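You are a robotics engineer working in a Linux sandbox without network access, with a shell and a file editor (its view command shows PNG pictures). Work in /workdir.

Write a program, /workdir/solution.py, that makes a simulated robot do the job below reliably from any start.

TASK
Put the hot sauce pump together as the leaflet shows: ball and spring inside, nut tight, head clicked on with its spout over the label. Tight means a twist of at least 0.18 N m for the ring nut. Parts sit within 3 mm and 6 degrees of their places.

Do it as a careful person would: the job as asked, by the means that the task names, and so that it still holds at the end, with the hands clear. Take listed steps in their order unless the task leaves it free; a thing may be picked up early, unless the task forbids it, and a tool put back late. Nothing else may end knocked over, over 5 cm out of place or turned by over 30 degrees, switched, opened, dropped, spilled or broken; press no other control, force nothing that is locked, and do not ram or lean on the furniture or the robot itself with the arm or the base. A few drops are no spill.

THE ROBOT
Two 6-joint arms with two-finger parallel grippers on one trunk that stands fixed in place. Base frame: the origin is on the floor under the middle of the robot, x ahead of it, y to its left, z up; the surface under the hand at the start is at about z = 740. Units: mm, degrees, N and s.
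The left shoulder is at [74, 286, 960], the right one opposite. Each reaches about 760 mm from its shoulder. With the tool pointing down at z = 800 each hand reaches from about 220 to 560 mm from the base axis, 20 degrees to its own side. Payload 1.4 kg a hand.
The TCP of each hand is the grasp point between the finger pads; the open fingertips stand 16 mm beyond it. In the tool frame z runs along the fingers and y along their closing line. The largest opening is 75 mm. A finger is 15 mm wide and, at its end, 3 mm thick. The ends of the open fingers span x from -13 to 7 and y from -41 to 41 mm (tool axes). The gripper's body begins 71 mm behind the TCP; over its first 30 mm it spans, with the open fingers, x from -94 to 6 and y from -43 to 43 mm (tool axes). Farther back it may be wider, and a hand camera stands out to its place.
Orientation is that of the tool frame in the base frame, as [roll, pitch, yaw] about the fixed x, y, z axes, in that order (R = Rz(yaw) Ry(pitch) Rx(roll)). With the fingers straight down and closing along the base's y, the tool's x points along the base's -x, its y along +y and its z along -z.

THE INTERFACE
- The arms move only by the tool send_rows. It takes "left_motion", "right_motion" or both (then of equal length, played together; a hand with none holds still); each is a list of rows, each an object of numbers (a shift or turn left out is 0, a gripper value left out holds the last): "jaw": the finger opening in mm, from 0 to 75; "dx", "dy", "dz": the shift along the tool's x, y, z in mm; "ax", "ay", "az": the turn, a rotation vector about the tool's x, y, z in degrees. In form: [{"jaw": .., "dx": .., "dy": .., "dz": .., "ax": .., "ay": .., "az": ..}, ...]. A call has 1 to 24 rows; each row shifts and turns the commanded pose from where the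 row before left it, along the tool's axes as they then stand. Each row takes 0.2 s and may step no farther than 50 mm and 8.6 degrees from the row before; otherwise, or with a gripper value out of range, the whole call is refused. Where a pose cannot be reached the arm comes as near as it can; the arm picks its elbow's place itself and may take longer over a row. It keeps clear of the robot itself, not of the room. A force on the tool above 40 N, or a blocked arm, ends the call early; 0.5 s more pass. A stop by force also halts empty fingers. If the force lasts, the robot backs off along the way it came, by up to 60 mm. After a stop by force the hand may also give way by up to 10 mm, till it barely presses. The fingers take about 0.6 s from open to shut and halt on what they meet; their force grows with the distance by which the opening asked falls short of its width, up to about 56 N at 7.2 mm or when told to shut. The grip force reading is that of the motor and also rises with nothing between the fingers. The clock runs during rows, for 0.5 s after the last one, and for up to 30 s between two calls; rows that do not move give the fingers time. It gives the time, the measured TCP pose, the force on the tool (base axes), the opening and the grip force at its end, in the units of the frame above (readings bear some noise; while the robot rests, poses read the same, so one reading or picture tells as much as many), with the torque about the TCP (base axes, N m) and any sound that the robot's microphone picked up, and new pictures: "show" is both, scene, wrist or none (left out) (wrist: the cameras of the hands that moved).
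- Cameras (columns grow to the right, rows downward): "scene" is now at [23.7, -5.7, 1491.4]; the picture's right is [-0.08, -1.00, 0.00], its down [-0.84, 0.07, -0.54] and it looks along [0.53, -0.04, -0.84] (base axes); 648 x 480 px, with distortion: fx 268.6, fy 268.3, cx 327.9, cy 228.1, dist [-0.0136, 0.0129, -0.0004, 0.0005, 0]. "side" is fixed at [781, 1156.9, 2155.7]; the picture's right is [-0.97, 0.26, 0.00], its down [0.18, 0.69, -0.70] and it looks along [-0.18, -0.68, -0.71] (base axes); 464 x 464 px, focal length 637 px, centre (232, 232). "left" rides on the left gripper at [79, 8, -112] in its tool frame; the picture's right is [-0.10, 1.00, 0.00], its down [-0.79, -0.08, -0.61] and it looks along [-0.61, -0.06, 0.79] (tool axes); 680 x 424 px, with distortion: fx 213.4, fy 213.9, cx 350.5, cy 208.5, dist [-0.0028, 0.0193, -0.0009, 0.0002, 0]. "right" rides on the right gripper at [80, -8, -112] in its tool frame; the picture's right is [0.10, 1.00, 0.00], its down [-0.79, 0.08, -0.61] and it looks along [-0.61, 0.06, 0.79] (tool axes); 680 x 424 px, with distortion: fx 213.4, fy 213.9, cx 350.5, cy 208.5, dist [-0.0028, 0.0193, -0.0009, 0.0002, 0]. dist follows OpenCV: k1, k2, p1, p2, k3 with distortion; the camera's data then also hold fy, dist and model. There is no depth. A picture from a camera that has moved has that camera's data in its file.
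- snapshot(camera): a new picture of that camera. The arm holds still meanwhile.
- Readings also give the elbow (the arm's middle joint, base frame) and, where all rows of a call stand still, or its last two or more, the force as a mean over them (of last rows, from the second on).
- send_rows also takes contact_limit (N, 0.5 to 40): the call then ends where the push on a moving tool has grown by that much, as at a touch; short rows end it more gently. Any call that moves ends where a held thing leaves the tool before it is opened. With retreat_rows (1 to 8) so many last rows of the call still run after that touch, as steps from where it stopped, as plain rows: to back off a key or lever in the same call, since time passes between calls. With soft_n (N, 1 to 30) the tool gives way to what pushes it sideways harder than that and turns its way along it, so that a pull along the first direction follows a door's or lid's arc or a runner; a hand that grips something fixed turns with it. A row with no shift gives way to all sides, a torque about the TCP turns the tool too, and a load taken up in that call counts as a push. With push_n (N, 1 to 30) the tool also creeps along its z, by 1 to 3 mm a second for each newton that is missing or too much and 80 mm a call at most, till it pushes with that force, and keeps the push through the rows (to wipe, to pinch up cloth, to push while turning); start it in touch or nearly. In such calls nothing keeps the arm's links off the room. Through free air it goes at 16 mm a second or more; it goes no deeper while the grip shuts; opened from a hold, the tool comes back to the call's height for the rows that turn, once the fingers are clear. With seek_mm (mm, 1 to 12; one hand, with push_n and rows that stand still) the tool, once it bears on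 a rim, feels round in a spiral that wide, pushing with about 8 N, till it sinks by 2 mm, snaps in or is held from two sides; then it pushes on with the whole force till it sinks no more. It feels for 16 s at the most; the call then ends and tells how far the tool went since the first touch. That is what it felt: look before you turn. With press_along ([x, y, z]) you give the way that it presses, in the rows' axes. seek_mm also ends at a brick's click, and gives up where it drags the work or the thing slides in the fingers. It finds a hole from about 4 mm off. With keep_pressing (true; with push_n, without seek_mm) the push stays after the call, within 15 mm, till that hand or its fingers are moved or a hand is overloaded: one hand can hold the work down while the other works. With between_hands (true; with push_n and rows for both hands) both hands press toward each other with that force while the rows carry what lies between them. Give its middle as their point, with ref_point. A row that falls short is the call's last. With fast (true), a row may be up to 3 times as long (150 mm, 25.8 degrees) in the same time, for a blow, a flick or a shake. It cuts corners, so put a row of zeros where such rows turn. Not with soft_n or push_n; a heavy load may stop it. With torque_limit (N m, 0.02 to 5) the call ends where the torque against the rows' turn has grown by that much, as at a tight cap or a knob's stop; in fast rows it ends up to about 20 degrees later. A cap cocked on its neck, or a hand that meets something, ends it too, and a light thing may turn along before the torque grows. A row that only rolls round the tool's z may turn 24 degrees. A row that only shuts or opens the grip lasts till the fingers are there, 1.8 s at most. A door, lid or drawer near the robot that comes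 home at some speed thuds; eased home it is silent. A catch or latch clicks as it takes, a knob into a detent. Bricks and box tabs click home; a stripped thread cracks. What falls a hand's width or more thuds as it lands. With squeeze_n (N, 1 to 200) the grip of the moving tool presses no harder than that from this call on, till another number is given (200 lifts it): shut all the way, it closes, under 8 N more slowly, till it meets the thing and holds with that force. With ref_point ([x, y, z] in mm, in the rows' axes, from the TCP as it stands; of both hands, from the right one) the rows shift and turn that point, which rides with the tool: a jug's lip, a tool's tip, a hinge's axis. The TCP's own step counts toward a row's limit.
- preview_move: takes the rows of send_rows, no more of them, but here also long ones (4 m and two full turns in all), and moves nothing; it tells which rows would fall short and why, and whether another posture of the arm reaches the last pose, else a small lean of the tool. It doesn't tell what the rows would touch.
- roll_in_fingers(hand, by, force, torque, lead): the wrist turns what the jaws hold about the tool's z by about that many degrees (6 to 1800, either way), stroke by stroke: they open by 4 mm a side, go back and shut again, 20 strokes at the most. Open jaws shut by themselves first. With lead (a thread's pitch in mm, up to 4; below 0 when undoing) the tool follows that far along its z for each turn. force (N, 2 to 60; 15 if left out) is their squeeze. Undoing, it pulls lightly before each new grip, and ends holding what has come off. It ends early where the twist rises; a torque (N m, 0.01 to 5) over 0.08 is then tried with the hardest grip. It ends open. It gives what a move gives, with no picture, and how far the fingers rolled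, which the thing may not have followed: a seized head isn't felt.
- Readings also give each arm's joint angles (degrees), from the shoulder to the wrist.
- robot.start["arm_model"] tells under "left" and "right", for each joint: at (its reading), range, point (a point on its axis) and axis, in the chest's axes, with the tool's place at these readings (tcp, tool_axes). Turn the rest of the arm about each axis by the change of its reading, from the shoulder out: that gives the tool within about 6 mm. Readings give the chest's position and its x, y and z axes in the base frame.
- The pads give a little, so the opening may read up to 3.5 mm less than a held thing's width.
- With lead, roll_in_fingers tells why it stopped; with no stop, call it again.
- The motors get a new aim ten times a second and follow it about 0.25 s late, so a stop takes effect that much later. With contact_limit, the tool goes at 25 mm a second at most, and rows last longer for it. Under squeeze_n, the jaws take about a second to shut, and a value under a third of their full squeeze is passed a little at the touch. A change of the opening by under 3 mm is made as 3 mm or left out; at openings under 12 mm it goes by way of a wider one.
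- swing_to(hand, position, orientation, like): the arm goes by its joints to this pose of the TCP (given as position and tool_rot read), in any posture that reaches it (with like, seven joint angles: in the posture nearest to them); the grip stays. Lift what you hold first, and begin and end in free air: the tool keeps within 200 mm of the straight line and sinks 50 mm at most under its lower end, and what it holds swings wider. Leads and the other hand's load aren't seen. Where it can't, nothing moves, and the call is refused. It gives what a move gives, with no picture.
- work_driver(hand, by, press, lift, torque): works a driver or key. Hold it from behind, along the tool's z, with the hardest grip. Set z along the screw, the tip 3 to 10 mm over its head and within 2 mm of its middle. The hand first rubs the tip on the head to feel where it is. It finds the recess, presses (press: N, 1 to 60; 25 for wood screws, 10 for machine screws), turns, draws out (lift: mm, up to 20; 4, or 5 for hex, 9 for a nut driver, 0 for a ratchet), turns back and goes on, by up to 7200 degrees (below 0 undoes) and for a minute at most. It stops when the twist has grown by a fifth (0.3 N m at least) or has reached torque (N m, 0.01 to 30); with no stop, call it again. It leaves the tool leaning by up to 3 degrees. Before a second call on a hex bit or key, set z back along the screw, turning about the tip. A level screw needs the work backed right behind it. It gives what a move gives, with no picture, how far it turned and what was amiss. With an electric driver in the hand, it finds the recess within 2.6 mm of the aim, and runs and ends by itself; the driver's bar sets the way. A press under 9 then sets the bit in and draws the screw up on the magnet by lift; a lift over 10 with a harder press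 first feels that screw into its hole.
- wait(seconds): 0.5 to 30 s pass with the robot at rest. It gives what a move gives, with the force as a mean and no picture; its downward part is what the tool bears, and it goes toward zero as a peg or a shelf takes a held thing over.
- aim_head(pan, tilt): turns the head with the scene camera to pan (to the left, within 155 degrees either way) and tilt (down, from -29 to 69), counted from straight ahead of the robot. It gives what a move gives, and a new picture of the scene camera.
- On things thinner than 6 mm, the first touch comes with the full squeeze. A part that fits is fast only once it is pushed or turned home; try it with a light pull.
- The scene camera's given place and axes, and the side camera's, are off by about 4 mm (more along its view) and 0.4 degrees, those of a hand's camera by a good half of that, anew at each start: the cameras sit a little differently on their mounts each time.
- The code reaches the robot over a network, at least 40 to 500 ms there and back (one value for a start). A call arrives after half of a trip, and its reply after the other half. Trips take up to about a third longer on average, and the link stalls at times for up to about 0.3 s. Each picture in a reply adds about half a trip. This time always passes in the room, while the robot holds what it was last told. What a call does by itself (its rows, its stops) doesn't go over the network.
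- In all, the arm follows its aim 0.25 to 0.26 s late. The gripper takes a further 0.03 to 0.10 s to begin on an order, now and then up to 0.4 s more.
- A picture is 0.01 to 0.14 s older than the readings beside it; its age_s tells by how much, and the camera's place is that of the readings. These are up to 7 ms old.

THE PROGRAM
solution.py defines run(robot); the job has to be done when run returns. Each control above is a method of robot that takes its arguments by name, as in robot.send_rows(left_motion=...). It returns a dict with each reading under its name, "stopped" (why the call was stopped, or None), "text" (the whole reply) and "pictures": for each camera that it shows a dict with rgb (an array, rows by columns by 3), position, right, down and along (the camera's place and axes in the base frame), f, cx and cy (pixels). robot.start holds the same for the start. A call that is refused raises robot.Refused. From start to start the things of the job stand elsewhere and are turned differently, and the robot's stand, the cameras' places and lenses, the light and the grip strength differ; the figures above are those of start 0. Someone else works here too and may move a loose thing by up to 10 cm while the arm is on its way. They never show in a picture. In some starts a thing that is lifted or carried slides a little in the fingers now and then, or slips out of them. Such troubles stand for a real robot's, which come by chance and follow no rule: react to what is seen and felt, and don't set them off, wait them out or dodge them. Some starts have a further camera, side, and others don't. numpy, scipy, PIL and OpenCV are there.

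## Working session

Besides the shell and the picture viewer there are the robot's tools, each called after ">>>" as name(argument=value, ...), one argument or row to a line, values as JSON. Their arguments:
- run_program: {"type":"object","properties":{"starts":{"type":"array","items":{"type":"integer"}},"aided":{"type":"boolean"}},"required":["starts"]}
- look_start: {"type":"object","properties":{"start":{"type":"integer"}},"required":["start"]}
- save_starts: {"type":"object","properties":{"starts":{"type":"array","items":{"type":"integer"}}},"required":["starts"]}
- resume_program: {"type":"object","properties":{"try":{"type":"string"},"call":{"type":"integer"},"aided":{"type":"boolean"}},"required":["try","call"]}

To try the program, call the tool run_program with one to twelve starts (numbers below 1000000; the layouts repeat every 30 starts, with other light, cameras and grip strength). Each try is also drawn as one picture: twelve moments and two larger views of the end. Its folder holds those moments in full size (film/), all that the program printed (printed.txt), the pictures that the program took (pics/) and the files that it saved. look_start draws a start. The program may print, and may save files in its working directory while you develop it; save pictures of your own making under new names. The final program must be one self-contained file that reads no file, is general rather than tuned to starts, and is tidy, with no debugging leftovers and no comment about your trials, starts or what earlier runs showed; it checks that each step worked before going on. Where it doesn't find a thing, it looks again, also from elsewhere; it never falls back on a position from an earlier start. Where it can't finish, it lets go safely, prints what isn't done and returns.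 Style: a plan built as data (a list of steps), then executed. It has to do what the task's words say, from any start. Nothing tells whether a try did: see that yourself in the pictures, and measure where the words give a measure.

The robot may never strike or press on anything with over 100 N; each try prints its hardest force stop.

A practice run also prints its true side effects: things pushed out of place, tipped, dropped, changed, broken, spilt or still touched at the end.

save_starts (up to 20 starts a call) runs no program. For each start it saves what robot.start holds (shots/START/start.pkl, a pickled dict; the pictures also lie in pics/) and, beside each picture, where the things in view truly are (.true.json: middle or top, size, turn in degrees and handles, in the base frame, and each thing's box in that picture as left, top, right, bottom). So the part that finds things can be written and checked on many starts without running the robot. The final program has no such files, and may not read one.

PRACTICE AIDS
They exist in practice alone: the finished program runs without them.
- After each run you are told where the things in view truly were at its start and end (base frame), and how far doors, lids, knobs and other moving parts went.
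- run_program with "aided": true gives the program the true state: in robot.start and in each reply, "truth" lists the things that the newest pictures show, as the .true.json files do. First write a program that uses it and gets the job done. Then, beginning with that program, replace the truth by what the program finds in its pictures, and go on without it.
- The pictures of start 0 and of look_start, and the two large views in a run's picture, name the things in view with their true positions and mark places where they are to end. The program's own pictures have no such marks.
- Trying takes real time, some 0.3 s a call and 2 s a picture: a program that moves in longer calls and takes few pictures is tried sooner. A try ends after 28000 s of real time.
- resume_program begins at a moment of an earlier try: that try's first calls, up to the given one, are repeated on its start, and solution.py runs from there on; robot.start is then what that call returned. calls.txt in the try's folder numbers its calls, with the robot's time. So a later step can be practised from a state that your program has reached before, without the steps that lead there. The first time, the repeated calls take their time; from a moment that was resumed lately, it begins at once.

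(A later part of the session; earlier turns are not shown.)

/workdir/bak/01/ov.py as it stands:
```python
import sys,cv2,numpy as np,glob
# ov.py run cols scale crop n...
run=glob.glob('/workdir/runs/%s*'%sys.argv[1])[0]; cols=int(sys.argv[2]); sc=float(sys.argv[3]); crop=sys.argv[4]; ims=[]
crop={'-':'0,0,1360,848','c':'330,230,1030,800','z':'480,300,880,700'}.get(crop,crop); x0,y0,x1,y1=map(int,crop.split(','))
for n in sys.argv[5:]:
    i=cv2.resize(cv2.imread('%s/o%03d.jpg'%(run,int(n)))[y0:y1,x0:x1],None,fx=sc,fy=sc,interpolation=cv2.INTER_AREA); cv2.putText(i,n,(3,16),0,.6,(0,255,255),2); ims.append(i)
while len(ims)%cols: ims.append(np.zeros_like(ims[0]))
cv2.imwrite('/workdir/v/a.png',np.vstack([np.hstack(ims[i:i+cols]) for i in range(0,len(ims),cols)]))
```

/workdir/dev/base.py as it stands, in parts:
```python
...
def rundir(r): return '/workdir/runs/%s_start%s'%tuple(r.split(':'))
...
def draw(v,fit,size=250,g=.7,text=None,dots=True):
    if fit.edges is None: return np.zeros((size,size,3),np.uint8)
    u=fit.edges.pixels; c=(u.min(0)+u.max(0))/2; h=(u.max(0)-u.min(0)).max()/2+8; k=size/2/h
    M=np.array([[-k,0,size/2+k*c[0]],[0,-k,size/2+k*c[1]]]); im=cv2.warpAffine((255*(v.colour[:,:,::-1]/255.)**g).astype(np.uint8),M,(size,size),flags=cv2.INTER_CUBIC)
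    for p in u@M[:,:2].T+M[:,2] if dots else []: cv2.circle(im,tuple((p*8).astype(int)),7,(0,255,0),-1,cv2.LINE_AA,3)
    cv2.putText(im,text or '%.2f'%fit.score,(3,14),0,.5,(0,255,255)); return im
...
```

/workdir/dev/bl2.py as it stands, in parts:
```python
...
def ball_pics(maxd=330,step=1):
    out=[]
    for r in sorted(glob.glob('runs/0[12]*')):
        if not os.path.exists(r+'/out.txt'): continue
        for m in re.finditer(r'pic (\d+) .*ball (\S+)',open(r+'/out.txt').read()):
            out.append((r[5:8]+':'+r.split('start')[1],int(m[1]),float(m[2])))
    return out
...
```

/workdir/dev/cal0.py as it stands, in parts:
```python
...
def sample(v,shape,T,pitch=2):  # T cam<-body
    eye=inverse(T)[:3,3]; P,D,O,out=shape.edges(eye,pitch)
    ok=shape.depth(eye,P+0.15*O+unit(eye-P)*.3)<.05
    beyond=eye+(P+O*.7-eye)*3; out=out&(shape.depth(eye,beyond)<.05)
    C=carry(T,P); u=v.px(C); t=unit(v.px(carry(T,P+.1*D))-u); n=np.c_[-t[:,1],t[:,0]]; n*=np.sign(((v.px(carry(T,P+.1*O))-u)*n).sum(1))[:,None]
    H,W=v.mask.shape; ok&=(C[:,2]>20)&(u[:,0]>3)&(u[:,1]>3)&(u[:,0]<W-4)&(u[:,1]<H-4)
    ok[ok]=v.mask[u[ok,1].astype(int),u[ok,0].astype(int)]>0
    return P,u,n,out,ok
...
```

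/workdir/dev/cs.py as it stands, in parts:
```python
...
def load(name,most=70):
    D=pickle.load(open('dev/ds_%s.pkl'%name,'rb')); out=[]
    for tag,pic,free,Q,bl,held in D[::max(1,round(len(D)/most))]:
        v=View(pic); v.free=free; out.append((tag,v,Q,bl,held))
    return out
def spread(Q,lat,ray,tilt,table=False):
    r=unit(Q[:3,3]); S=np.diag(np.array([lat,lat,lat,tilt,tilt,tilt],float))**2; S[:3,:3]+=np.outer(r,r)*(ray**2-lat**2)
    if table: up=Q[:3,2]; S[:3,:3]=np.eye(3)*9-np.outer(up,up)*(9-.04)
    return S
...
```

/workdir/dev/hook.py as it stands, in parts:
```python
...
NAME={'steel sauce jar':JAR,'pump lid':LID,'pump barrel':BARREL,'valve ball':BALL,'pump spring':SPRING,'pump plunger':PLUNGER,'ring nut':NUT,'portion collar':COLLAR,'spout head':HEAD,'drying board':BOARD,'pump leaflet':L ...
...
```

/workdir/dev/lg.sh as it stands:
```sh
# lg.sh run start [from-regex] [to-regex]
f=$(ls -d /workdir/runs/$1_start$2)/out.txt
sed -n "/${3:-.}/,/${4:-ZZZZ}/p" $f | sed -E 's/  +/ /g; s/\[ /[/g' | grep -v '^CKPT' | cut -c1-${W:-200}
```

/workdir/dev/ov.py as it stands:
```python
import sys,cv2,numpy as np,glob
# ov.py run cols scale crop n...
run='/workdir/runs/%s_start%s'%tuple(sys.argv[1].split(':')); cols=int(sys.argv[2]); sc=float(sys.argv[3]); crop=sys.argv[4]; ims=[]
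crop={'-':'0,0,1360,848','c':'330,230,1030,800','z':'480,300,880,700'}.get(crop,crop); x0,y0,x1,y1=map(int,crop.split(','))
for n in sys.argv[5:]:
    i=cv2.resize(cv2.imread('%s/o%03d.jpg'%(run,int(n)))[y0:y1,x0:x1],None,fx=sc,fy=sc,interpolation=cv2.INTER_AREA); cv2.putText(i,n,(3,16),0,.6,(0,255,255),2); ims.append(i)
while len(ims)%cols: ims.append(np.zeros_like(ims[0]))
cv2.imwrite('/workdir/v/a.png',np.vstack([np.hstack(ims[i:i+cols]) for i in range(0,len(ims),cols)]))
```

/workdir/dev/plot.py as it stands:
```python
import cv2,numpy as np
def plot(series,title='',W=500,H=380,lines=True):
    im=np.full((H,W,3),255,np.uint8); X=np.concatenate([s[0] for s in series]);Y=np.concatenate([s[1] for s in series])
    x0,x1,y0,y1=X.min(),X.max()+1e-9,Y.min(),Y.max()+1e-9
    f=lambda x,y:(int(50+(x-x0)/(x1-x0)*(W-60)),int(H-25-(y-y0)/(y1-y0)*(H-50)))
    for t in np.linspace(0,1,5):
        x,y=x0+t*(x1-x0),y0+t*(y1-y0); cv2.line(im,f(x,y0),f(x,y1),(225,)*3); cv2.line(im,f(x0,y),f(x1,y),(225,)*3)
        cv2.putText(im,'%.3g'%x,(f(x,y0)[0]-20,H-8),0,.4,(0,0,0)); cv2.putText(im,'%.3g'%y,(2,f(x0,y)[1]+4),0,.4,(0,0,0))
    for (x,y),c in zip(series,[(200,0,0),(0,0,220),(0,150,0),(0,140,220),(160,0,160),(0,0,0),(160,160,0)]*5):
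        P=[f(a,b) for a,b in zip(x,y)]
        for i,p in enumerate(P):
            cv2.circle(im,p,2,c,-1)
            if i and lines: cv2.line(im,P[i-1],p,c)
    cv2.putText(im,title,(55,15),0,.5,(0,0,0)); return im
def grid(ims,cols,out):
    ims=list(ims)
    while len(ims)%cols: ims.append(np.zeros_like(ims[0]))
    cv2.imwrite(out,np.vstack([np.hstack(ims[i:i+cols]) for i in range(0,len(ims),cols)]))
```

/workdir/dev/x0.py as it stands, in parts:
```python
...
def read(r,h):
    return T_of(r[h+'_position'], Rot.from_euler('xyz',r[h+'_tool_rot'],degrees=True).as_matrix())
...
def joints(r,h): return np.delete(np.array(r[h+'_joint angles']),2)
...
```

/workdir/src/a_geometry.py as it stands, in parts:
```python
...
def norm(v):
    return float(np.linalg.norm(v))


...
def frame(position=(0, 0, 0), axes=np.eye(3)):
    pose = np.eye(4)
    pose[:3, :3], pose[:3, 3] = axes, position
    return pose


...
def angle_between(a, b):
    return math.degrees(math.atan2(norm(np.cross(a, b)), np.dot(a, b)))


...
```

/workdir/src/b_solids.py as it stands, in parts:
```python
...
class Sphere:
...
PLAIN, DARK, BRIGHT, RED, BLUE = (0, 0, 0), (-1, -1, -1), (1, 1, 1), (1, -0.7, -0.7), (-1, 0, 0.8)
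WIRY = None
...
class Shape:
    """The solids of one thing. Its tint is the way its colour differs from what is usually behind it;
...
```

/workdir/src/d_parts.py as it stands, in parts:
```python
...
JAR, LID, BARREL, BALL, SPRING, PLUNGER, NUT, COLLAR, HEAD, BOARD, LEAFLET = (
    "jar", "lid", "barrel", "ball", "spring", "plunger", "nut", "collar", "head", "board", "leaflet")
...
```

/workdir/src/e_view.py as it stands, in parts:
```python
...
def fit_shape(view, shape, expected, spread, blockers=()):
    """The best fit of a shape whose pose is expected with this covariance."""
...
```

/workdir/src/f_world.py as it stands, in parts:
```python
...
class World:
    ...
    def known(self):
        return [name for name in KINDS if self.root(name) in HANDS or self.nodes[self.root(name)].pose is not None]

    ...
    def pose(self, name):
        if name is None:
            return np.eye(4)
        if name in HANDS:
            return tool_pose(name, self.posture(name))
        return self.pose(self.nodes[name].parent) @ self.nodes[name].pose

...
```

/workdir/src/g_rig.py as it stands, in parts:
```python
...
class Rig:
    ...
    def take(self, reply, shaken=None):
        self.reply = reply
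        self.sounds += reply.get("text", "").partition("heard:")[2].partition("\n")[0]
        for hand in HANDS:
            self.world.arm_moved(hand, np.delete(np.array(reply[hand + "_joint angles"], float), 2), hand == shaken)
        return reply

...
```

```bash
cd /workdir && cat > /tmp/r3.py <<'E'
exec(open('/workdir/dev/base.py').read())
for n in range(int(sys.argv[2]),int(sys.argv[3])):
    h,rep,w=pickle.load(open('%s/w%03d.pkl'%(rundir(sys.argv[1]),n),'rb')); print(n,h[0],rep['clock'],w.pose(h)[:3,3].round(),rep[h+'_width'],' '.join('%s %s %s t%d y%d'%(NAME[t['name']],[int(c) for c in t['centre'][:2]],[int(c) for c in t['foot_top_z']],t['tilt'],t['yaw']) for t in rep['truth'] if NAME.get(t['name']) in sys.argv[4:]))
E
cp /tmp/r3.py dev/tr.py; python dev/tr.py 026:37 147 166 nut lid jar; grep -E 'rolled|STOPPED' runs/026_start37/out.txt | cut -c1-250; grep -E 'rolled|STOPPED roll' runs/026_start{31,40}/out.txt | cut -c1-250;  python dev/ov.py 026:37 3 .7 c 151 152 153 154 156 158
```

```text
147 r 1021.4 [305.  12. 930.] 75.0 jar [316, 23] [740, 853] t0 y-177 lid [316, 23] [845, 875] t0 y3 nut [316, 23] [870, 891] t0 y82
148 l 1040.2 [311.  21. 936.] 74.7 jar [316, 23] [740, 853] t0 y-177 lid [316, 23] [845, 875] t0 y3 nut [316, 23] [870, 891] t0 y82
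149 l 1046.3 [314.  21. 891.] 74.7 jar [316, 23] [740, 853] t0 y-177 lid [316, 23] [845, 875] t0 y3 nut [316, 23] [870, 891] t0 y82
150 l 1050.7 [314.  22. 890.] 74.7 jar [316, 23] [740, 853] t0 y-177 lid [316, 23] [845, 875] t0 y3 nut [316, 23] [870, 891] t0 y82
151 l 1055.2 [314.  21. 893.] 74.7 jar [316, 23] [740, 853] t0 y-177 lid [316, 23] [845, 875] t0 y3 nut [316, 23] [870, 891] t0 y82
152 l 1137.6 [314.  18. 885.] 75.0 jar [316, 23] [740, 853] t0 y-177 lid [317, 24] [845, 875] t0 y3 nut [317, 24] [868, 889] t0 y146
153 l 1154.2 [312.  24. 888.] 75.0 jar [316, 23] [740, 853] t0 y-177 lid [317, 24] [845, 875] t0 y3 nut [317, 24] [868, 889] t0 y146
154 l 1214.6 [314.  23. 875.] 75.0 jar [316, 23] [740, 853] t0 y-177 lid [316, 23] [845, 875] t0 y2 nut [316, 23] [865, 886] t0 y-146
155 l 1224.0 [314.  22. 888.] 75.0 jar [316, 23] [740, 853] t0 y-177 lid [316, 23] [845, 875] t0 y2 nut [316, 23] [865, 886] t0 y-146
156 l 1264.6 [319.  22. 877.] 47.9 jar [316, 23] [740, 853] t0 y-177 lid [317, 23] [845, 875] t0 y3 nut [317, 23] [864, 885] t0 y74
157 l 1285.6 [311.  25. 882.] 47.9 jar [316, 23] [740, 853] t0 y-177 lid [317, 23] [846, 880] t1 y3 nut [317, 22] [867, 890] t1 y178
158 l 1290.2 [317.  22. 886.] 47.9 jar [316, 23] [740, 853] t0 y-177 lid [323, 19] [853, 885] t1 y2 nut [323, 19] [873, 895] t1 y178
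159 l 1294.9 [319.  20. 887.] 47.9 jar [316, 23] [740, 853] t0 y-177 lid [324, 19] [853, 884] t1 y2 nut [324, 19] [873, 894] t1 y178
160 l 1331.0 [334.  13. 883.] 49.4 jar [316, 23] [740, 853] t0 y-177 lid [333, 14] [851, 885] t2 y-18 nut [333, 14] [871, 894] t2 y58
161 l 1337.1 [331.  14. 926.] 75.0 jar [316, 23] [740, 853] t0 y-177 lid [333, 14] [851, 885] t2 y-18 nut [333, 14] [871, 894] t2 y58
162 l 1340.5 [342.  20. 937.] 75.0 jar [316, 23] [740, 853] t0 y-177 lid [333, 14] [851, 885] t2 y-18 nut [333, 14] [871, 894] t2 y58
163 l 1344.0 [335.   6. 941.] 75.0 jar [316, 23] [740, 853] t0 y-177 lid [333, 14] [851, 885] t2 y-18 nut [333, 14] [871, 894] t2 y58
164 l 1349.5 [334.   6. 986.] 75.0 jar [316, 23] [740, 853] t0 y-177 lid [333, 14] [851, 885] t2 y-18 nut [333, 14] [871, 894] t2 y58
165 l 1355.7 [453.  72. 993.] 75.0 jar [316, 23] [740, 853] t0 y-177 lid [333, 14] [851, 885] t2 y-18 nut [333, 14] [871, 894] t2 y58
  [312 1136s] rolled 300.0 22.50394120690214  thud
  [318 1214s] rolled 300.0 20.00394120690214  thud
   STOPPED roll_in_fingers the arm has no room for the strokes
  [323 1264s] rolled 141.0 18.82894120690214  thud
   STOPPED roll_in_fingers the arm has no room for the strokes
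  [332 1330s] rolled 124.0 17.795607873568805  thud
  [378 1545s] rolled 183.0 16.270607873568807  thud
   STOPPED roll_in_fingers the arm has no room for the strokes
  [415 1700s] rolled 122.0 15.253941206902141  thud
   STOPPED roll_in_fingers the arm has no room for the strokes
  [452 1856s] rolled 123.0 14.975  thud
   STOPPED roll_in_fingers the arm has no room for the strokes
  [491 2024s] rolled 122.0 14.983333333333334  thud
   STOPPED roll_in_fingers the twist at the wrist rose to the torque asked for
  [534 2184s] rolled 5.0 15.958333333333334  thud
   STOPPED roll_in_fingers the grip shut on nothing
  [539 2254s] rolled 3.0 15.975  thud
   STOPPED roll_in_fingers the arm has no room for the strokes
  [546 2306s] rolled 121.0 14.991666666666667  thud
   STOPPED roll_in_fingers the arm has no room for the strokes
  [555 2379s] rolled 113.0 15.058333333333334  thud
   STOPPED roll_in_fingers the arm has no room for the strokes
  [565 2453s] rolled 113.0 15.058333333333334  thud
runs/026_start31/out.txt:  [318 994s] rolled 300.0 22.503898063997326  thud
runs/026_start31/out.txt:   STOPPED roll_in_fingers the grip shut on nothing
runs/026_start31/out.txt:  [323 1087s] rolled 290.0 20.087231397330658  thud
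runs/026_start31/out.txt:  [330 1179s] rolled 280.0 17.753898063997326  thud
runs/026_start31/out.txt:  [339 1261s] rolled 300.0 15.253898063997326  thud
runs/026_start31/out.txt:   STOPPED roll_in_fingers the twist at the wrist rose to the torque asked for
runs/026_start31/out.txt:  [347 1326s] rolled 214.0 14.216666666666667  thud
runs/026_start31/out.txt:   STOPPED roll_in_fingers the twist at the wrist rose to the torque asked for
runs/026_start31/out.txt:  [352 1350s] rolled 1.0 15.991666666666667  thud
runs/026_start40/out.txt:  [302 928s] rolled 300.0 22.50041916968007 
runs/026_start40/out.txt:  [308 976s] rolled 300.0 20.00041916968007 
runs/026_start40/out.txt:  [315 1028s] rolled 300.0 17.50041916968007 
runs/026_start40/out.txt:   STOPPED roll_in_fingers the twist at the wrist rose to the torque asked for
runs/026_start40/out.txt:  [321 1094s] rolled 216.0 15.700419169680071 
runs/026_start40/out.txt:   STOPPED roll_in_fingers the twist at the wrist rose to the torque asked for
runs/026_start40/out.txt:  [325 1115s] rolled 0.0 16.0 
```

View /workdir/v/a.png

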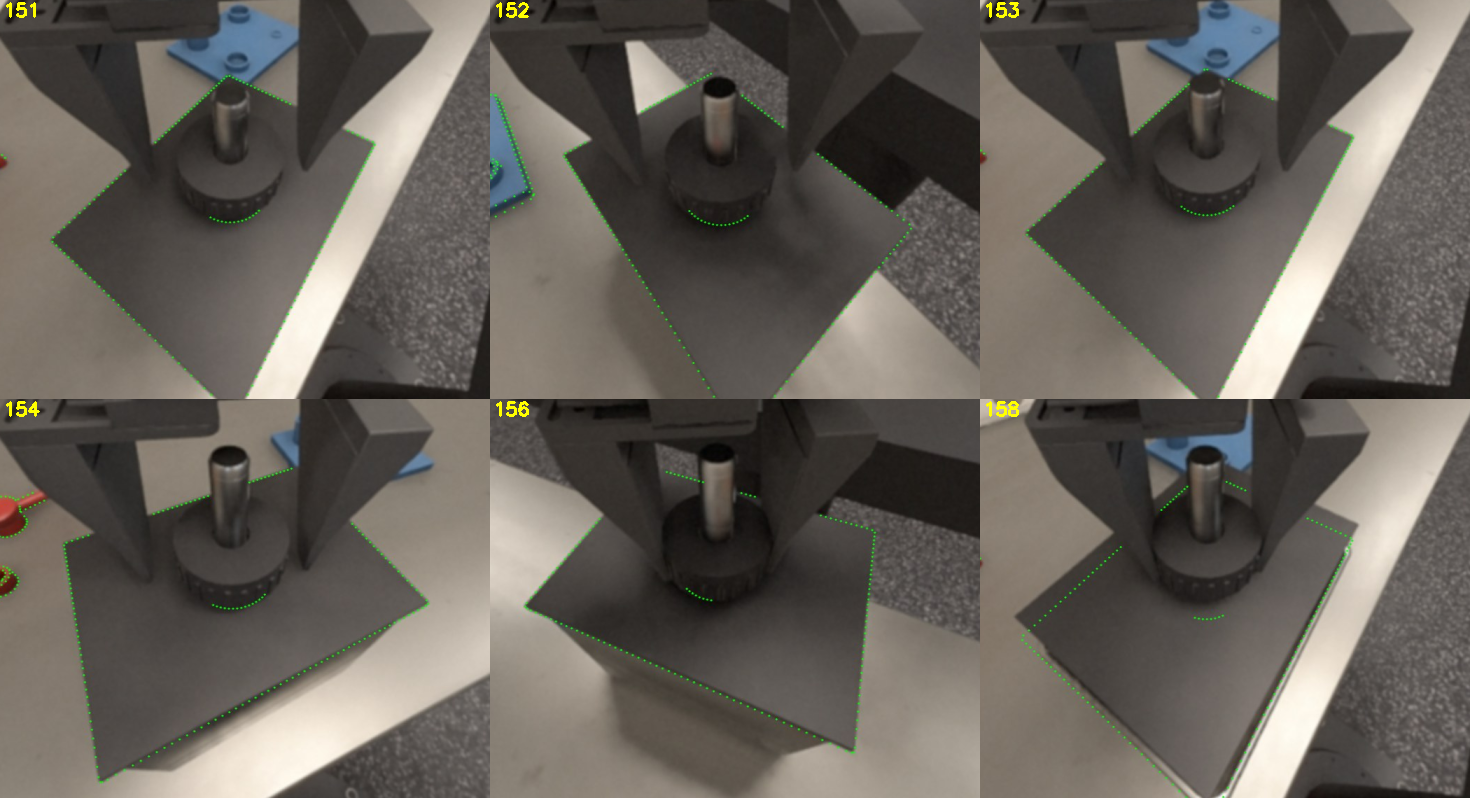

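```bash
cd /workdir && cat > /tmp/r4.py <<'E'
exec(open('/workdir/dev/base.py').read())
for r,a,b in (('026:37',151,161),('026:31',0,0),('026:40',0,0),('026:42',0,0),('026:33',0,0)):
  if not a:
    import re; t=open(rundir(r)+'/out.txt').read(); t=t[t.index('===== tighten'):t.index('===== put the portion')]; ns=list(map(int,re.findall(r'pic (\d+)',t))); a,b=ns[2],ns[-1]
  print(r)
  for n in range(a,b):
    h,rep,w=pickle.load(open('%s/w%03d.pkl'%(rundir(r),n),'rb')); j=np.delete(rep[h+'_joint angles'],2)
    if r!='026:37' and abs(j[5])<8: continue
    print(' ',n,h[0],int(rep['clock']),(w.pose(h)[:3,3]-w.pose(LID)[:3,3]).round(),'tilt %.1f'%angle_between(w.pose(h)[:3,2],-Z),j.round(),rep[h+'_width'],'off',w.error[h][:6].round(1))
E
python /tmp/r4.py; W=200 bash dev/lg.sh 026 31 'set the ring nut' 'tighten the' | grep -v -E '^ (shifted|pic)' | tail -12
```

```text
026:37
  151 l 1055 [ 1. -0. 46.] tilt 0.1 [47. 36. 78. 67. 88. -2.] 74.7 off [ 0.9 -0.4  0.7 -0.5  1.8  2. ]
  152 l 1137 [ 0. -3. 39.] tilt 1.3 [ 53.  29.  90.  60.  87. -71.] 75.0 off [ 0.9 -0.4  0.7 -0.5  1.8  2. ]
  153 l 1154 [-1.  2. 42.] tilt 0.4 [47. 36. 79. 66. 88. -2.] 75.0 off [ 1.  -0.5  0.9 -0.5  1.8  1.9]
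  154 l 1214 [ 1.  1. 29.] tilt 0.7 [44. 35. 83. 62. 89. 24.] 75.0 off [ 1.  -0.5  0.8 -0.5  1.9  1.9]
  155 l 1224 [ 0.  0. 42.] tilt 0.2 [47. 36. 79. 66. 88. -2.] 75.0 off [ 0.9 -0.5  0.7 -0.5  1.9  1.9]
  156 l 1264 [ 5. -0. 31.] tilt 0.7 [  52.   26.   96.   59.   88. -100.] 47.9 off [ 0.9 -0.4  0.7 -0.5  1.9  1.9]
  157 l 1285 [-2.  3. 35.] tilt 1.0 [47. 36. 79. 65. 88. -2.] 47.9 off [ 1.  -0.6  1.  -0.4  1.8  1.8]
  158 l 1290 [-1. -1. 40.] tilt 0.2 [46. 36. 78. 66. 88. -2.] 47.9 off [ 0.9 -0.6  1.1 -0.6  1.8  1.8]
  159 l 1294 [ 1. -2. 41.] tilt 0.7 [46. 36. 78. 66. 88. -2.] 47.9 off [ 0.9 -0.7  1.  -0.6  1.7  1.8]
  160 l 1331 [17. -9. 37.] tilt 2.3 [  52.   27.   94.   58.   89. -102.] 49.4 off [ 0.9 -0.7  1.  -0.6  1.7  1.8]
026:31
  167 l 1087 [ 1. -1. 57.] tilt 2.7 [ 48.  26.  90.  63.  89. -36.] 12.8 off [ 0.4  0.4 -0.4 -1.2  0.3 -1.7]
  171 l 1179 [-3.  4. 46.] tilt 3.0 [ 52.  21. 100.  63.  90. -99.] 75.0 off [ 0.4  0.3 -0.4 -1.2  0.3 -1.7]
  175 l 1261 [ 5.  1. 41.] tilt 2.1 [38. 28. 91. 64. 91. 61.] 74.6 off [ 0.6  0.4 -0.6 -1.2  0.3 -1.7]
026:40
  146 r 928 [ 2.  7. 43.] tilt 1.0 [ 52.  23.  98.  56.  91. -64.] 74.1 off [-0.4  0.1  0.2  2.4  0.4  1.6]
  148 r 977 [ 2.  8. 44.] tilt 1.0 [ 52.  23.  97.  57.  91. -61.] 73.6 off [-0.5  0.2  0.2  2.4  0.3  1.5]
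  151 r 1028 [ 3.  7. 39.] tilt 1.0 [ 52.  23.  98.  55.  91. -64.] 72.8 off [-0.5  0.2  0.3  2.4  0.2  1.5]
026:42
  158 r 946 [ 1.  6. 45.] tilt 0.6 [ 49.  24.  95.  60.  89. -61.] 73.6 off [ 1.5  0.1 -0.3 -0.4  1.7  1.6]
  161 r 1016 [-0.  3. 47.] tilt 0.9 [ 49.  25.  94.  62.  89. -56.] 75.0 off [ 1.4  0.2 -0.4 -0.4  1.7  1.5]
  163 r 1063 [ 0.  4. 39.] tilt 0.4 [ 50.  24.  97.  59.  89. -64.] 74.2 off [ 1.4  0.3 -0.5 -0.3  1.7  1.5]
  166 r 1142 [ 5. -2. 28.] tilt 1.2 [38. 27. 95. 57. 89. 36.] 74.8 off [ 1.4  0.4 -0.5 -0.2  1.7  1.4]
026:33
  107 r 672 [ 0.  2. 48.] tilt 0.8 [ 48.  24.  96.  61.  86. -62.] 74.1 off [ 2.4 -0.3  0.4 -1.3  3.8 -0. ]
  110 r 723 [ 0.  1. 44.] tilt 0.3 [ 48.  24.  96.  61.  86. -62.] 74.5 off [ 2.4 -0.3  0.3 -1.2  3.9  0. ]
  112 r 770 [ 0.  2. 43.] tilt 0.5 [ 48.  24.  96.  61.  86. -62.] 73.3 off [ 2.5 -0.3  0.2 -1.1  4.   0.1]
 [260 776s] brought 38 [-0.01 0.4 -0.69 -0.12 0.42 -0.11]
 [261 781s] brought 23 [-0.47 -0. 2.36 -0.34 0.36 -0.02]
 [266 794s] confirm nut False None [0.17 0.17 0. 0. -0.01 0. ]
 !! TROUBLE the nut does not show at its place @ confirm < fit < carry_out < carry_out < run < run
set the ring nut on the neck: the nut does not show at its place
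 recover; truth: lid [311, 48] z[845, 875] yaw78.0 tilt0 | jar [310, 48] z[740, 853] yaw78.0 tilt0 | nut [311, 48] z[870, 891] yaw-129.0 tilt0 | head [575, 380] z[740, 769] yaw-68.0 tilt0 | collar [44
 [278 827s] found nut [(400 50 740 m0.34 s0.21)]
 [286 852s] found nut [(406 66 740 m0.29 s0.19)]
 [304 896s] found nut [(229 -603 740 m0.41 s0.13)]
 [308 910s] found nut [(232 -603 740 m0.30 s0.13), (259 -606 740 m0.30 s0.12), (343 -603 740 m0.27 s0.12), (409 -600 740 m0.24 s0.11)]
 TRUTH nut [311, 48] z[870, 891] yaw-129.0 tilt0 | jar [310, 48] z[740, 853] yaw78.0 tilt0 | plunger [311, 47] z[845, 926] yaw-111.0 tilt0 cpu 16
===== tighten the ring nut
```

```bash
cd /workdir && W=250 bash dev/lg.sh 026 32 'bring the jar' | grep -v -E '^ (shifted)' | awk '/^ pic/{if(!p)next} /drop the ball/{p=1} {print}' | cut -c1-210 | sed -E 's/([0-9]\.[0-9][0-9])[0-9]+/\1/g' | grep -v -E 'brought|set down|dragged' | head -96
```

```text
===== bring the jar within reach
 [22 53s] jar path [[568.37, 7.32], [403.37, 232.32]] []
 [22 53s] drag left 8.91 [-5.15 73.5 108.26] 29.99 [403.37 232.33]
 [30 97s] pick miss [2.58 1.39 4.27]
 [31 101s] pick miss [1.25 0.97 2.54]
 [33 104s] grip 3.9 53.9
 after drag_jar jar [403, 230] z[740, 853] yaw32.0 tilt0
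 [45 136s] jar path [[405.76, 230.95], [405.76, 230.95]] []
 TRUTH jar [403, 230] z[740, 853] yaw32.0 tilt0 cpu 1
===== put the lid on the jar
 [45 136s] fit lid left 14.03 0.0
 [52 158s] pick miss [0.23 0.75 -1.73]
 [53 162s] pick miss [0.13 0.92 -0.92]
 [55 165s] grip 41.0 53.7
 after pick lid [371, -47] z[769, 801] yaw-87.0 tilt1
 !! TROUBLE the jar is not where it was @ insert < install < fit < carry_out < carry_out < run
put the lid on the jar: the jar is not where it was
 recover; truth: lid [406, 231] z[875, 907] yaw32.0 tilt0 | jar [465, 174] z[740, 853] yaw34.0 tilt0 | nut [533, -423] z[740, 761] yaw-32.0 tilt0 | head [556, 259] z[740, 769] yaw-15.0 tilt0 | collar [386, 54] 
 after set_down lid [402, -60] z[740, 770] yaw-90.0 tilt0
 [84 255s] found jar [(465 173 739 m0.63 s0.71)]
 [84 255s] label vote 0.2
 [84 255s] fit lid left 17.92 10.0
 [94 285s] pick miss [-1.1 -0.21 -0.31]
 [96 288s] grip 41.1 53.5
 after pick lid [402, -56] z[766, 798] yaw-90.0 tilt1
 [118 367s] confirm lid True 0.65 [-0.64 -1.53 2.09 0.3 0.68 -0.18]
 TRUTH lid [465, 174] z[845, 875] yaw-145.0 tilt0 | jar [465, 174] z[740, 853] yaw34.0 tilt0 cpu 13
===== put the barrel into the lid
 [118 367s] fit barrel left 16.75 20.0
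 [124 386s] pick miss [-2.23 -0.51 -2.99]
 [125 390s] pick miss [-0.9 -0.59 -1.78]
 [127 394s] grip 37.2 32.0
 after pick barrel [261, -194] z[780, 885] yaw95.0 tilt1
 [143 453s] confirm barrel True 0.72 [0.68 -0.23 0.42 -0.2 -0.3 0. ]
 TRUTH barrel [464, 174] z[774, 878] yaw148.0 tilt0 | jar [465, 174] z[740, 853] yaw34.0 tilt0 cpu 5
===== drop the ball into the barrel
 [143 453s] fit ball left 24.93 45.0
 pic 68 l board 0.45 nut 0.60 plunger 0.68 spring 0.40 ball 0.36
 pic 69 l board 0.45 nut 0.59 plunger 0.70 spring 0.54 ball 0.21
 pic 70 l board 0.44 nut 0.63 plunger 0.72 spring 0.52 ball 0.51
 pic 71 l board 0.38 nut 0.68 plunger 0.63 spring 0.29 ball 0.34
 [150 478s] pick miss [10.95 3.16 1.73]
 pic 72 l board 0.37 nut 0.65 plunger 0.61 spring 0.29 ball 0.21
 [151 482s] pick miss [10.83 3.27 0.85]
 !! TROUBLE the ball is not where it was @ give_lost < close_on < pick < install < fit
 after pick ball [349, -268] z[754, 768] yaw-26.0 tilt0
drop the ball into the barrel: the ball is not where it was
 recover; truth: lid [464, 174] z[845, 875] yaw-146.0 tilt0 | jar [465, 174] z[740, 853] yaw34.0 tilt0 | nut [533, -423] z[740, 761] yaw-32.0 tilt0 | head [556, 259] z[740, 769] yaw-15.0 tilt0 | collar [386, 54
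 pic 73 l board 0.46 nut 0.56 plunger 0.69 spring 0.40
 pic 74 r board 0.77 plunger 0.75 spring 0.71
 pic 75 r board 0.70 nut 0.79 spring 0.52
 pic 76 r board 0.74 nut 0.83 plunger 0.82 spring 0.67
 pic 77 r board 0.75 plunger 0.77 spring 0.55
 pic 78 r board 0.78 nut 0.87 collar 0.86 plunger 0.74 spring 0.64
 [163 516s] found ball [(346 -268 753 m0.75 s0.84)]
 [163 516s] fit ball left 24.09 45.0
 pic 79 l board 0.45 nut 0.59 plunger 0.76 spring 0.48 ball 0.54
 pic 80 l board 0.45 nut 0.60 spring 0.35 ball 0.27
 pic 81 l board 0.40 nut 0.68 spring 0.45 ball 0.15
 pic 82 l board 0.49 nut 0.61 plunger 0.75 spring 0.42 ball 0.45
 pic 83 l board 0.45 nut 0.59 plunger 0.73 spring 0.44 ball 0.27
 [174 552s] pick miss [8.07 0.1 0.96]
 pic 84 l board 0.43 nut 0.59 plunger 0.71 spring 0.46 ball 0.13
 [175 556s] pick miss [8.01 0.15 1.41]
 !! TROUBLE the ball is not where it was @ give_lost < close_on < pick < install < fit
 after pick ball [349, -266] z[753, 769] yaw-25.0 tilt6
drop the ball into the barrel: the ball is not where it was
 recover; truth: lid [464, 174] z[845, 875] yaw-146.0 tilt0 | jar [465, 174] z[740, 853] yaw34.0 tilt0 | nut [533, -423] z[740, 761] yaw-32.0 tilt0 | head [556, 259] z[740, 769] yaw-15.0 tilt0 | collar [386, 54
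 pic 85 l board 0.48 nut 0.60 plunger 0.74 spring 0.43
 pic 86 r board 0.63 nut 0.81 plunger 0.78 spring 0.66
 pic 87 r board 0.75 plunger 0.68 spring 0.76
 pic 88 r board 0.72 nut 0.85 plunger 0.80 spring 0.65
 pic 89 r board 0.78 plunger 0.83 spring 0.58
 pic 90 r board 0.75 plunger 0.74 spring 0.57
 [187 592s] found ball [(346 -269 753 m0.83 s0.82)]
 [187 592s] fit ball left 24.38 45.0
 pic 91 l board 0.44 nut 0.63 plunger 0.69 spring 0.35 ball 0.27
 pic 92 l board 0.42 spring 0.28 ball 0.17
 pic 93 l board 0.47 plunger 0.59 spring 0.49 ball 0.42
 pic 94 l board 0.44 plunger 0.70 spring 0.47 ball 0.29
 pic 95 l board 0.41 spring 0.44 ball 0.48
 pic 96 l board 0.43 nut 0.65 plunger 0.63 spring 0.33 ball 0.22
 [199 630s] pick miss [13.36 2.48 2.95]
 pic 97 l board 0.44 nut 0.71 plunger 0.63 spring 0.31 ball 0.22
 [200 634s] pick miss [13.27 2.52 2.12]
 pic 98 l board 0.42 nut 0.68 plunger 0.66 spring 0.30 ball 0.23
 [201 639s] pick miss [13.22 2.76 1.38]
 pic 99 l board 0.42 nut 0.68 plunger 0.65 spring 0.34 ball 0.50
 [202 643s] pick miss [6.77 3.93 4.48]
 pic 100 l board 0.42 nut 0.71 plunger 0.67 spring 0.35 ball 0.47
 [203 648s] pick miss [-3.66 1.4 16.63]
 pic 101 l board 0.49 plunger 0.76 spring 0.35 ball 0.41
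 [204 653s] pick miss [-0.62 0.22 5.36]
 [206 658s] grip 5.7 21.3
 !! TROUBLE the fingers did not close on the ball @ close_on < pick < install < fit < carry_out
 after pick ball [348, -265] z[752, 770] yaw-24.0 tilt13
```

```bash
cd /workdir && python dev/ov.py 026:32 3 1 c 68 70 71 72 82 83; python dev/tr.py 026:32 68 73 ball board spring
```

```text
68 l 464.9 [ 323. -241.  802.] 41.1 ball [349, -268] [754, 768] t0 y-26 spring [416, -194] [754, 794] t0 y-132 board [345, -229] [740, 784] t0 y-100
69 l 469.0 [ 332. -251.  779.] 41.1 ball [349, -268] [754, 768] t0 y-26 spring [416, -194] [754, 794] t0 y-132 board [345, -229] [740, 784] t0 y-100
70 l 472.1 [ 324. -240.  781.] 41.1 ball [349, -268] [754, 768] t0 y-26 spring [416, -194] [754, 794] t0 y-132 board [345, -229] [740, 784] t0 y-100
71 l 477.6 [ 350. -277.  779.] 41.1 ball [349, -268] [754, 768] t0 y-26 spring [416, -194] [754, 794] t0 y-132 board [345, -229] [740, 784] t0 y-100
72 l 481.9 [ 350. -278.  779.] 41.1 ball [349, -268] [754, 768] t0 y-26 spring [416, -194] [754, 794] t0 y-132 board [345, -229] [740, 784] t0 y-100
```

View /workdir/v/a.png

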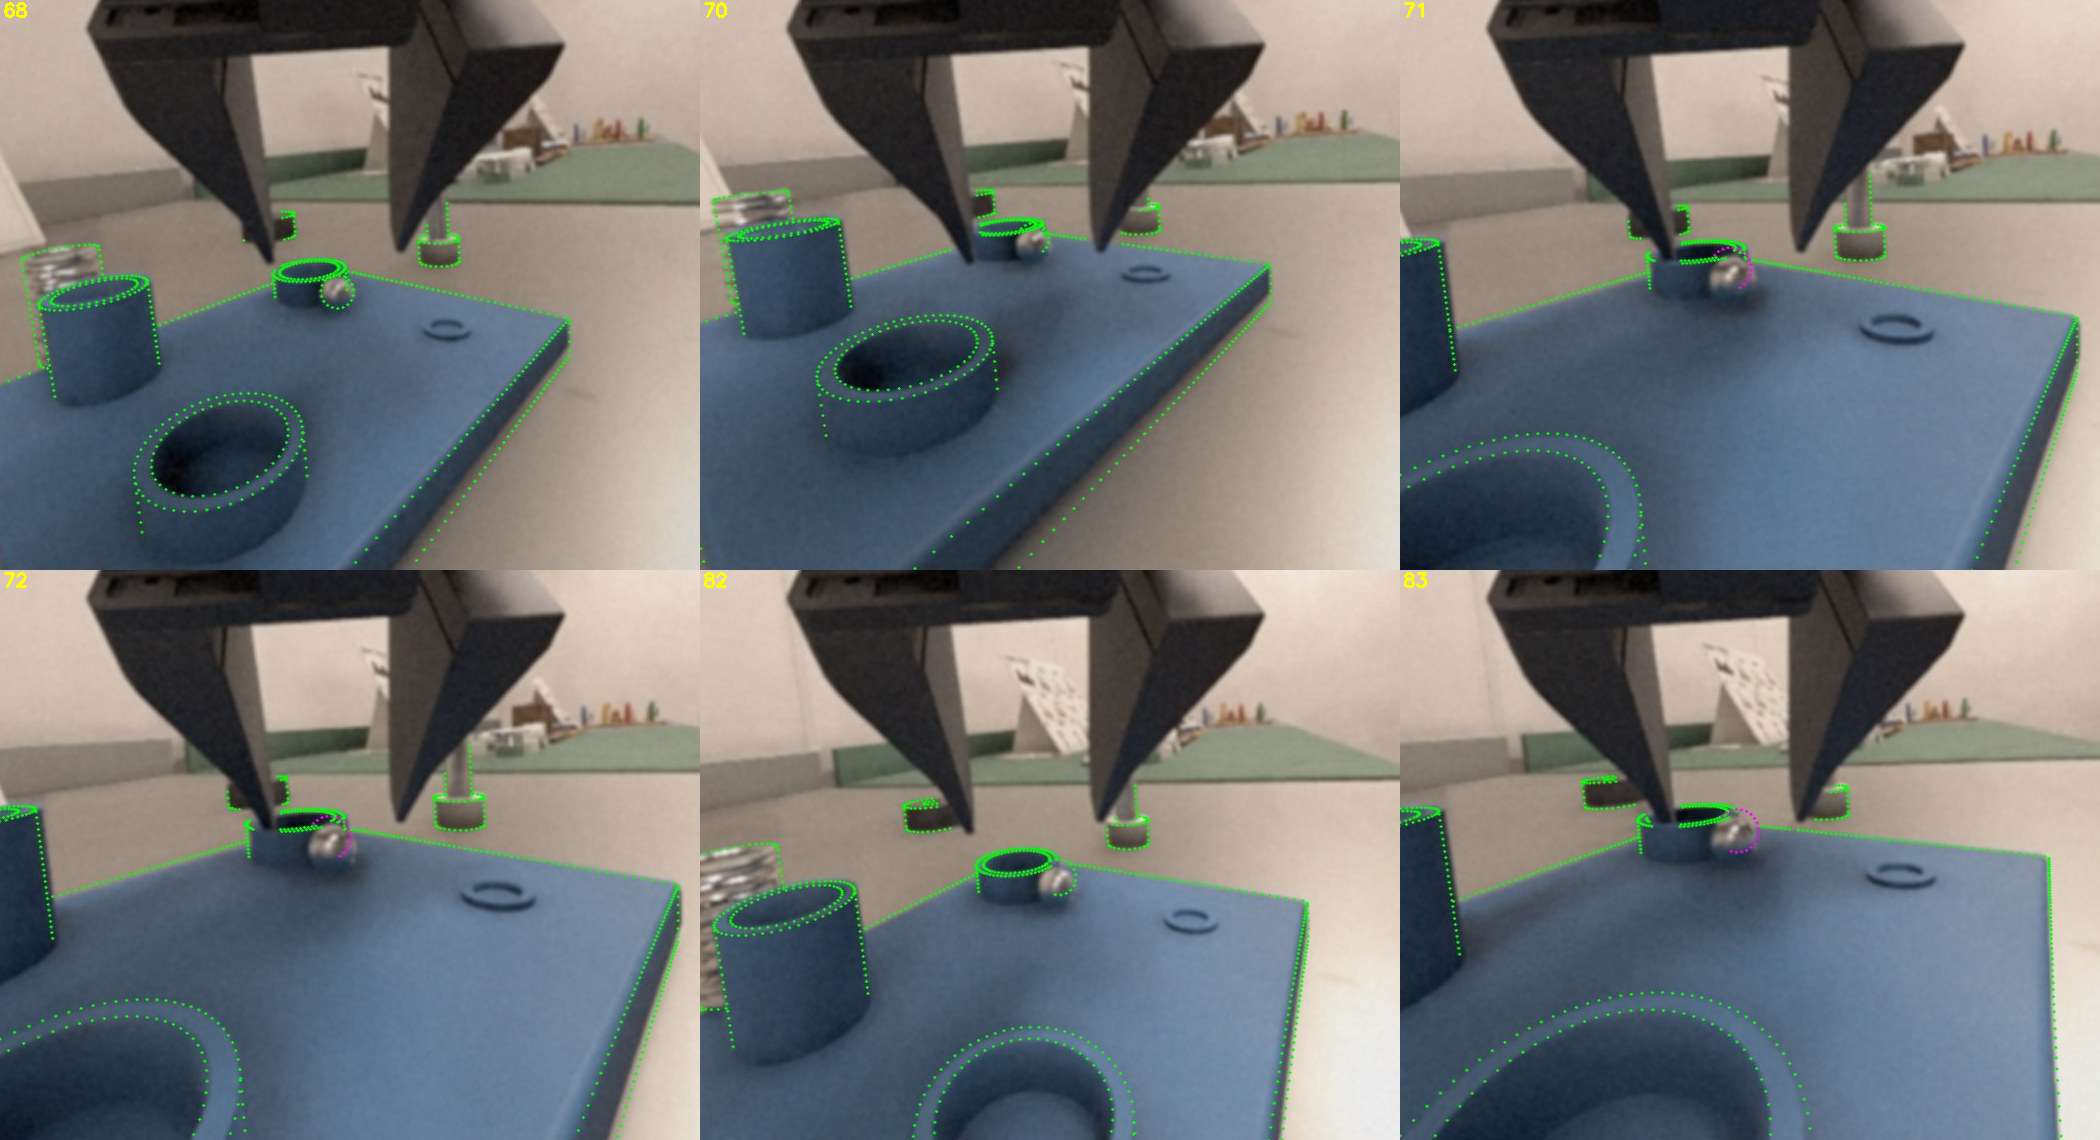

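```bash
cd /workdir && cat dev/errfit.py | head -50; cat > /tmp/r5.py <<'E'
exec(open('/workdir/dev/base.py').read())
for n in list(range(66,74))+list(range(79,85)):
    h,rep,w=pickle.load(open('%s/w%03d.pkl'%(rundir('026:32'),n),'rb'))
    if BALL in w.known(): print(n,h,w.joints[h].round(),'ball',w.pose(BALL)[:3,3].round(1),'board',w.pose(BOARD)[:3,3].round(1),'off',w.error[h].round(2))
E
python /tmp/r5.py; grep -n shifted runs/026_start32/out.txt | sed -n 1,12p | cut -c1-120
```

```text
from cal0 import *
D=pickle.load(open('err.pkl','rb'))
for (run,h),O in D.items():
    def model(P,q,tool,cam,mode,qc):
        dq=P[:6].copy()
        if mode==1:
            a2=np.radians(q[1]);a3=np.radians(q[1]+q[2]-13.8);a4=np.radians(q[1]+q[2]+q[3])
            dq[1]+=P[15]*np.sin(a2)+P[16]*np.sin(a3); dq[2]+=P[17]*np.sin(a3)+P[18]*np.sin(a4); dq[3]+=P[19]*np.sin(a4)
        if mode>=2: dq+=P[20:26]*np.tanh((qc-q)/.3)
        T=x0.fk(h,q+dq)@inverse(x0.fk(h,q))@tool
        return T@nudged(inverse(tool)@cam,P[6:12])
    for mode in (0,1,2):
        def res(P,full=False):
            o=[]
            for q,tool,cam,T,W,qc in O:
                W2=nudged(W,np.r_[P[12:14],0,0,0,P[14]]); C=model(P,q,tool,cam,mode,qc)
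                o.append(gap(inverse(C)@W2,T)*[1,1,1,3,3,3])
            o=np.array(o)
            return o if full else np.r_[o.ravel(),P[:6]/3,P[6:9]/2.3,P[9:12]/.25,P[12:15]/.3,P[15:]/2]
        s=least_squares(res,np.zeros(26),loss='soft_l1'); o=res(s.x,True)
        print(run,h,mode,'dq',s.x[:6],'cam',s.x[6:12],s.x[15:20] if mode else '',s.x[20:] if mode>1 else '','\n     med res',np.median(np.abs(o),0)*1.48/[1,1,1,3,3,3])
66 left [16. 25. 93. 41. 88.  2.] ball [ 348.3 -271.3  754. ] board [ 341.9 -229.4  739.9] off [ 0.99  0.78 -1.36  1.41  2.49  0.11  0.    0.    0.    0.    0.    0.  ]
67 left [16. 20. 90. 49. 88.  2.] ball [ 348.3 -271.3  754. ] board [ 341.9 -229.4  739.9] off [ 1.    0.73 -1.29  1.38  2.5   0.09  0.   -0.    0.    0.    0.   -0.  ]
68 left [65. 54. 75.  6. 98. 11.] ball [ 348.3 -271.3  754. ] board [ 341.9 -229.4  739.9] off [ 1.01  0.71 -1.27  1.36  2.49  0.1   0.   -0.   -0.   -0.   -0.    0.  ]
69 left [65. 60. 68.  7. 98. 10.] ball [ 348.3 -271.4  754.1] board [ 341.8 -229.3  739.9] off [ 0.94  0.74 -1.05  1.3   2.47 -0.05 -0.    0.    0.    0.    0.   -0.  ]
70 left [65. 57. 74.  4. 98. 11.] ball [ 348.3 -271.4  754.1] board [ 341.9 -229.3  739.9] off [ 0.89  0.75 -1.    1.28  2.49 -0.1  -0.    0.    0.    0.    0.   -0.  ]
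71 left [64. 67. 55. 10. 97. 10.] ball [ 353.6 -276.6  754.1] board [ 341.9 -229.2  739.9] off [ 0.89  0.78 -0.98  1.27  2.53 -0.14 -0.    0.    0.    0.    0.   -0.  ]
72 left [64. 67. 56. 10. 97. 10.] ball [ 353.5 -276.4  754.1] board [ 341.8 -229.   739.9] off [ 0.88  0.78 -0.96  1.23  2.49 -0.17 -0.    0.   -0.   -0.   -0.   -0.  ]
79 left [63. 53. 78.  3. 90.  3.] ball [ 346.7 -268.5  753.9] board [ 341.8 -229.1  739.9] off [ 0.86  0.89 -1.16  1.31  2.52 -0.2  -0.    0.   -0.   -0.    0.   -0.  ]
80 left [63. 62. 65.  8. 91.  3.] ball [ 350.7 -279.6  753.9] board [ 341.9 -229.1  739.8] off [ 0.83  0.92 -1.26  1.43  2.48 -0.17 -0.    0.   -0.    0.   -0.    0.  ]
81 left [63. 58. 73.  4. 91.  3.] ball [ 350.7 -279.5  753.9] board [ 341.9 -229.1  739.8] off [ 0.78  0.95 -1.35  1.4   2.45 -0.18 -0.    0.   -0.   -0.   -0.   -0.  ]
82 left [62. 57. 71.  6. 90.  2.] ball [ 350.7 -279.6  753.9] board [ 341.9 -229.1  739.8] off [ 0.76  0.97 -1.39  1.46  2.43 -0.16 -0.   -0.    0.    0.   -0.    0.  ]
83 left [63. 67. 57.  9. 91.  3.] ball [ 350.2 -279.5  753.9] board [ 341.9 -229.1  739.8] off [ 0.77  1.02 -1.44  1.45  2.47 -0.16  0.    0.   -0.   -0.    0.   -0.  ]
84 left [63. 67. 57.  9. 90.  3.] ball [ 350.1 -279.2  753.9] board [ 341.9 -228.9  739.7] off [ 0.77  1.06 -1.44  1.34  2.47 -0.2   0.    0.   -0.   -0.   -0.   -0.  ]
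79:      shifted lid 0.00->0.53 [-0.25 -1.26 -1.64 -0.09  2.8  -3.85]
94:      shifted jar 0.52->0.60 [ 8.43  3.03  6.09 -0.22 -1.39  1.07]
102:      shifted jar 0.00->0.74 [-9.57  2.63  6.45 -0.46  1.03 -0.73]
108:      shifted jar 0.38->0.56 [-1.57 -0.98 -0.53  0.11  0.14 -0.21]
167:      shifted spring 0.47->0.54 [ 5.97 -0.29  8.58  0.04  0.16 -0.22]
169:      shifted ball 0.21->0.51 [ 1.26  0.66  7.17 -0.   -0.    0.01]
180:      shifted spring 0.14->0.71 [-2.82 -5.51 -5.52  0.05  0.15 -0.07]
188:      shifted ball 0.31->0.54 [-1.34  1.01 10.22 -0.01  0.    0.03]
214:      shifted nut 0.65->0.72 [-0.77  0.45  0.61 -0.06  0.05 -0.14]
266:      shifted ball 0.38->0.50 [-0.07  2.75  3.03 -0.37  0.04 -0.02]
269:      shifted ball 0.27->0.53 [-1.44  3.13  1.13 -0.37  0.09 -0.03]
279:      shifted board 0.00->0.55 [-4.22 -0.56 -4.23  1.01 -0.54 -0.37]
```

```bash
cd /workdir && python dev/ds.py 026:32 026:31 026:40 026:42 026:33 026:37 025:0 025:1 025:2 025:4 && cat > /tmp/c4.py <<'E'
exec(open('/workdir/dev/cs.py').read())
D=load(BALL,400); print(len(D))
D=[d for d in D if norm(d[2][:3,3])<190]
import random; random.seed(1); D=random.sample(D,36)
ims=[]
for tint in (WIRY,PLAIN):
    sh=Shape([Sphere(7, frame((0, 0, 7)))],tint); sc=[]
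    for tag,v,Q,bl,held in D:
        f=fit_shape(v,sh,Q,spread(Q,2.5,3,.1),bl); sc.append(f.score); ims.append(draw(v,f,130,text='%.2f'%f.score))
    print(tint,np.percentile(sc,[5,25,50,75]))
rows=[np.hstack(ims[k*36+i*12:k*36+i*12+12]) for i in range(3) for k in range(2)]
cv2.imwrite('v/a.png',np.vstack(rows))
E
python /tmp/c4.py
```

```text
collar Counter({'table': 83, 'lid': 24})
spring Counter({'table': 93, 'board': 15, 'lid': 13, 'lid held': 10, 'board held': 3})
barrel Counter({'lid': 172, 'lid held': 35, 'table': 29, 'board': 18, 'board held': 7})
ball Counter({'table': 61, 'lid held': 15, 'board': 6, 'lid': 4, 'board held': 3})
plunger Counter({'table': 81, 'lid': 37, 'board': 20, 'lid held': 16, 'board held': 4})
nut Counter({'table': 67, 'lid held': 20, 'lid': 10})
head Counter({'table': 40, 'lid': 7, 'lid held': 1})
89
None [0.34 0.49 0.6  0.68]
(0, 0, 0) [0.39 0.51 0.61 0.67]
```

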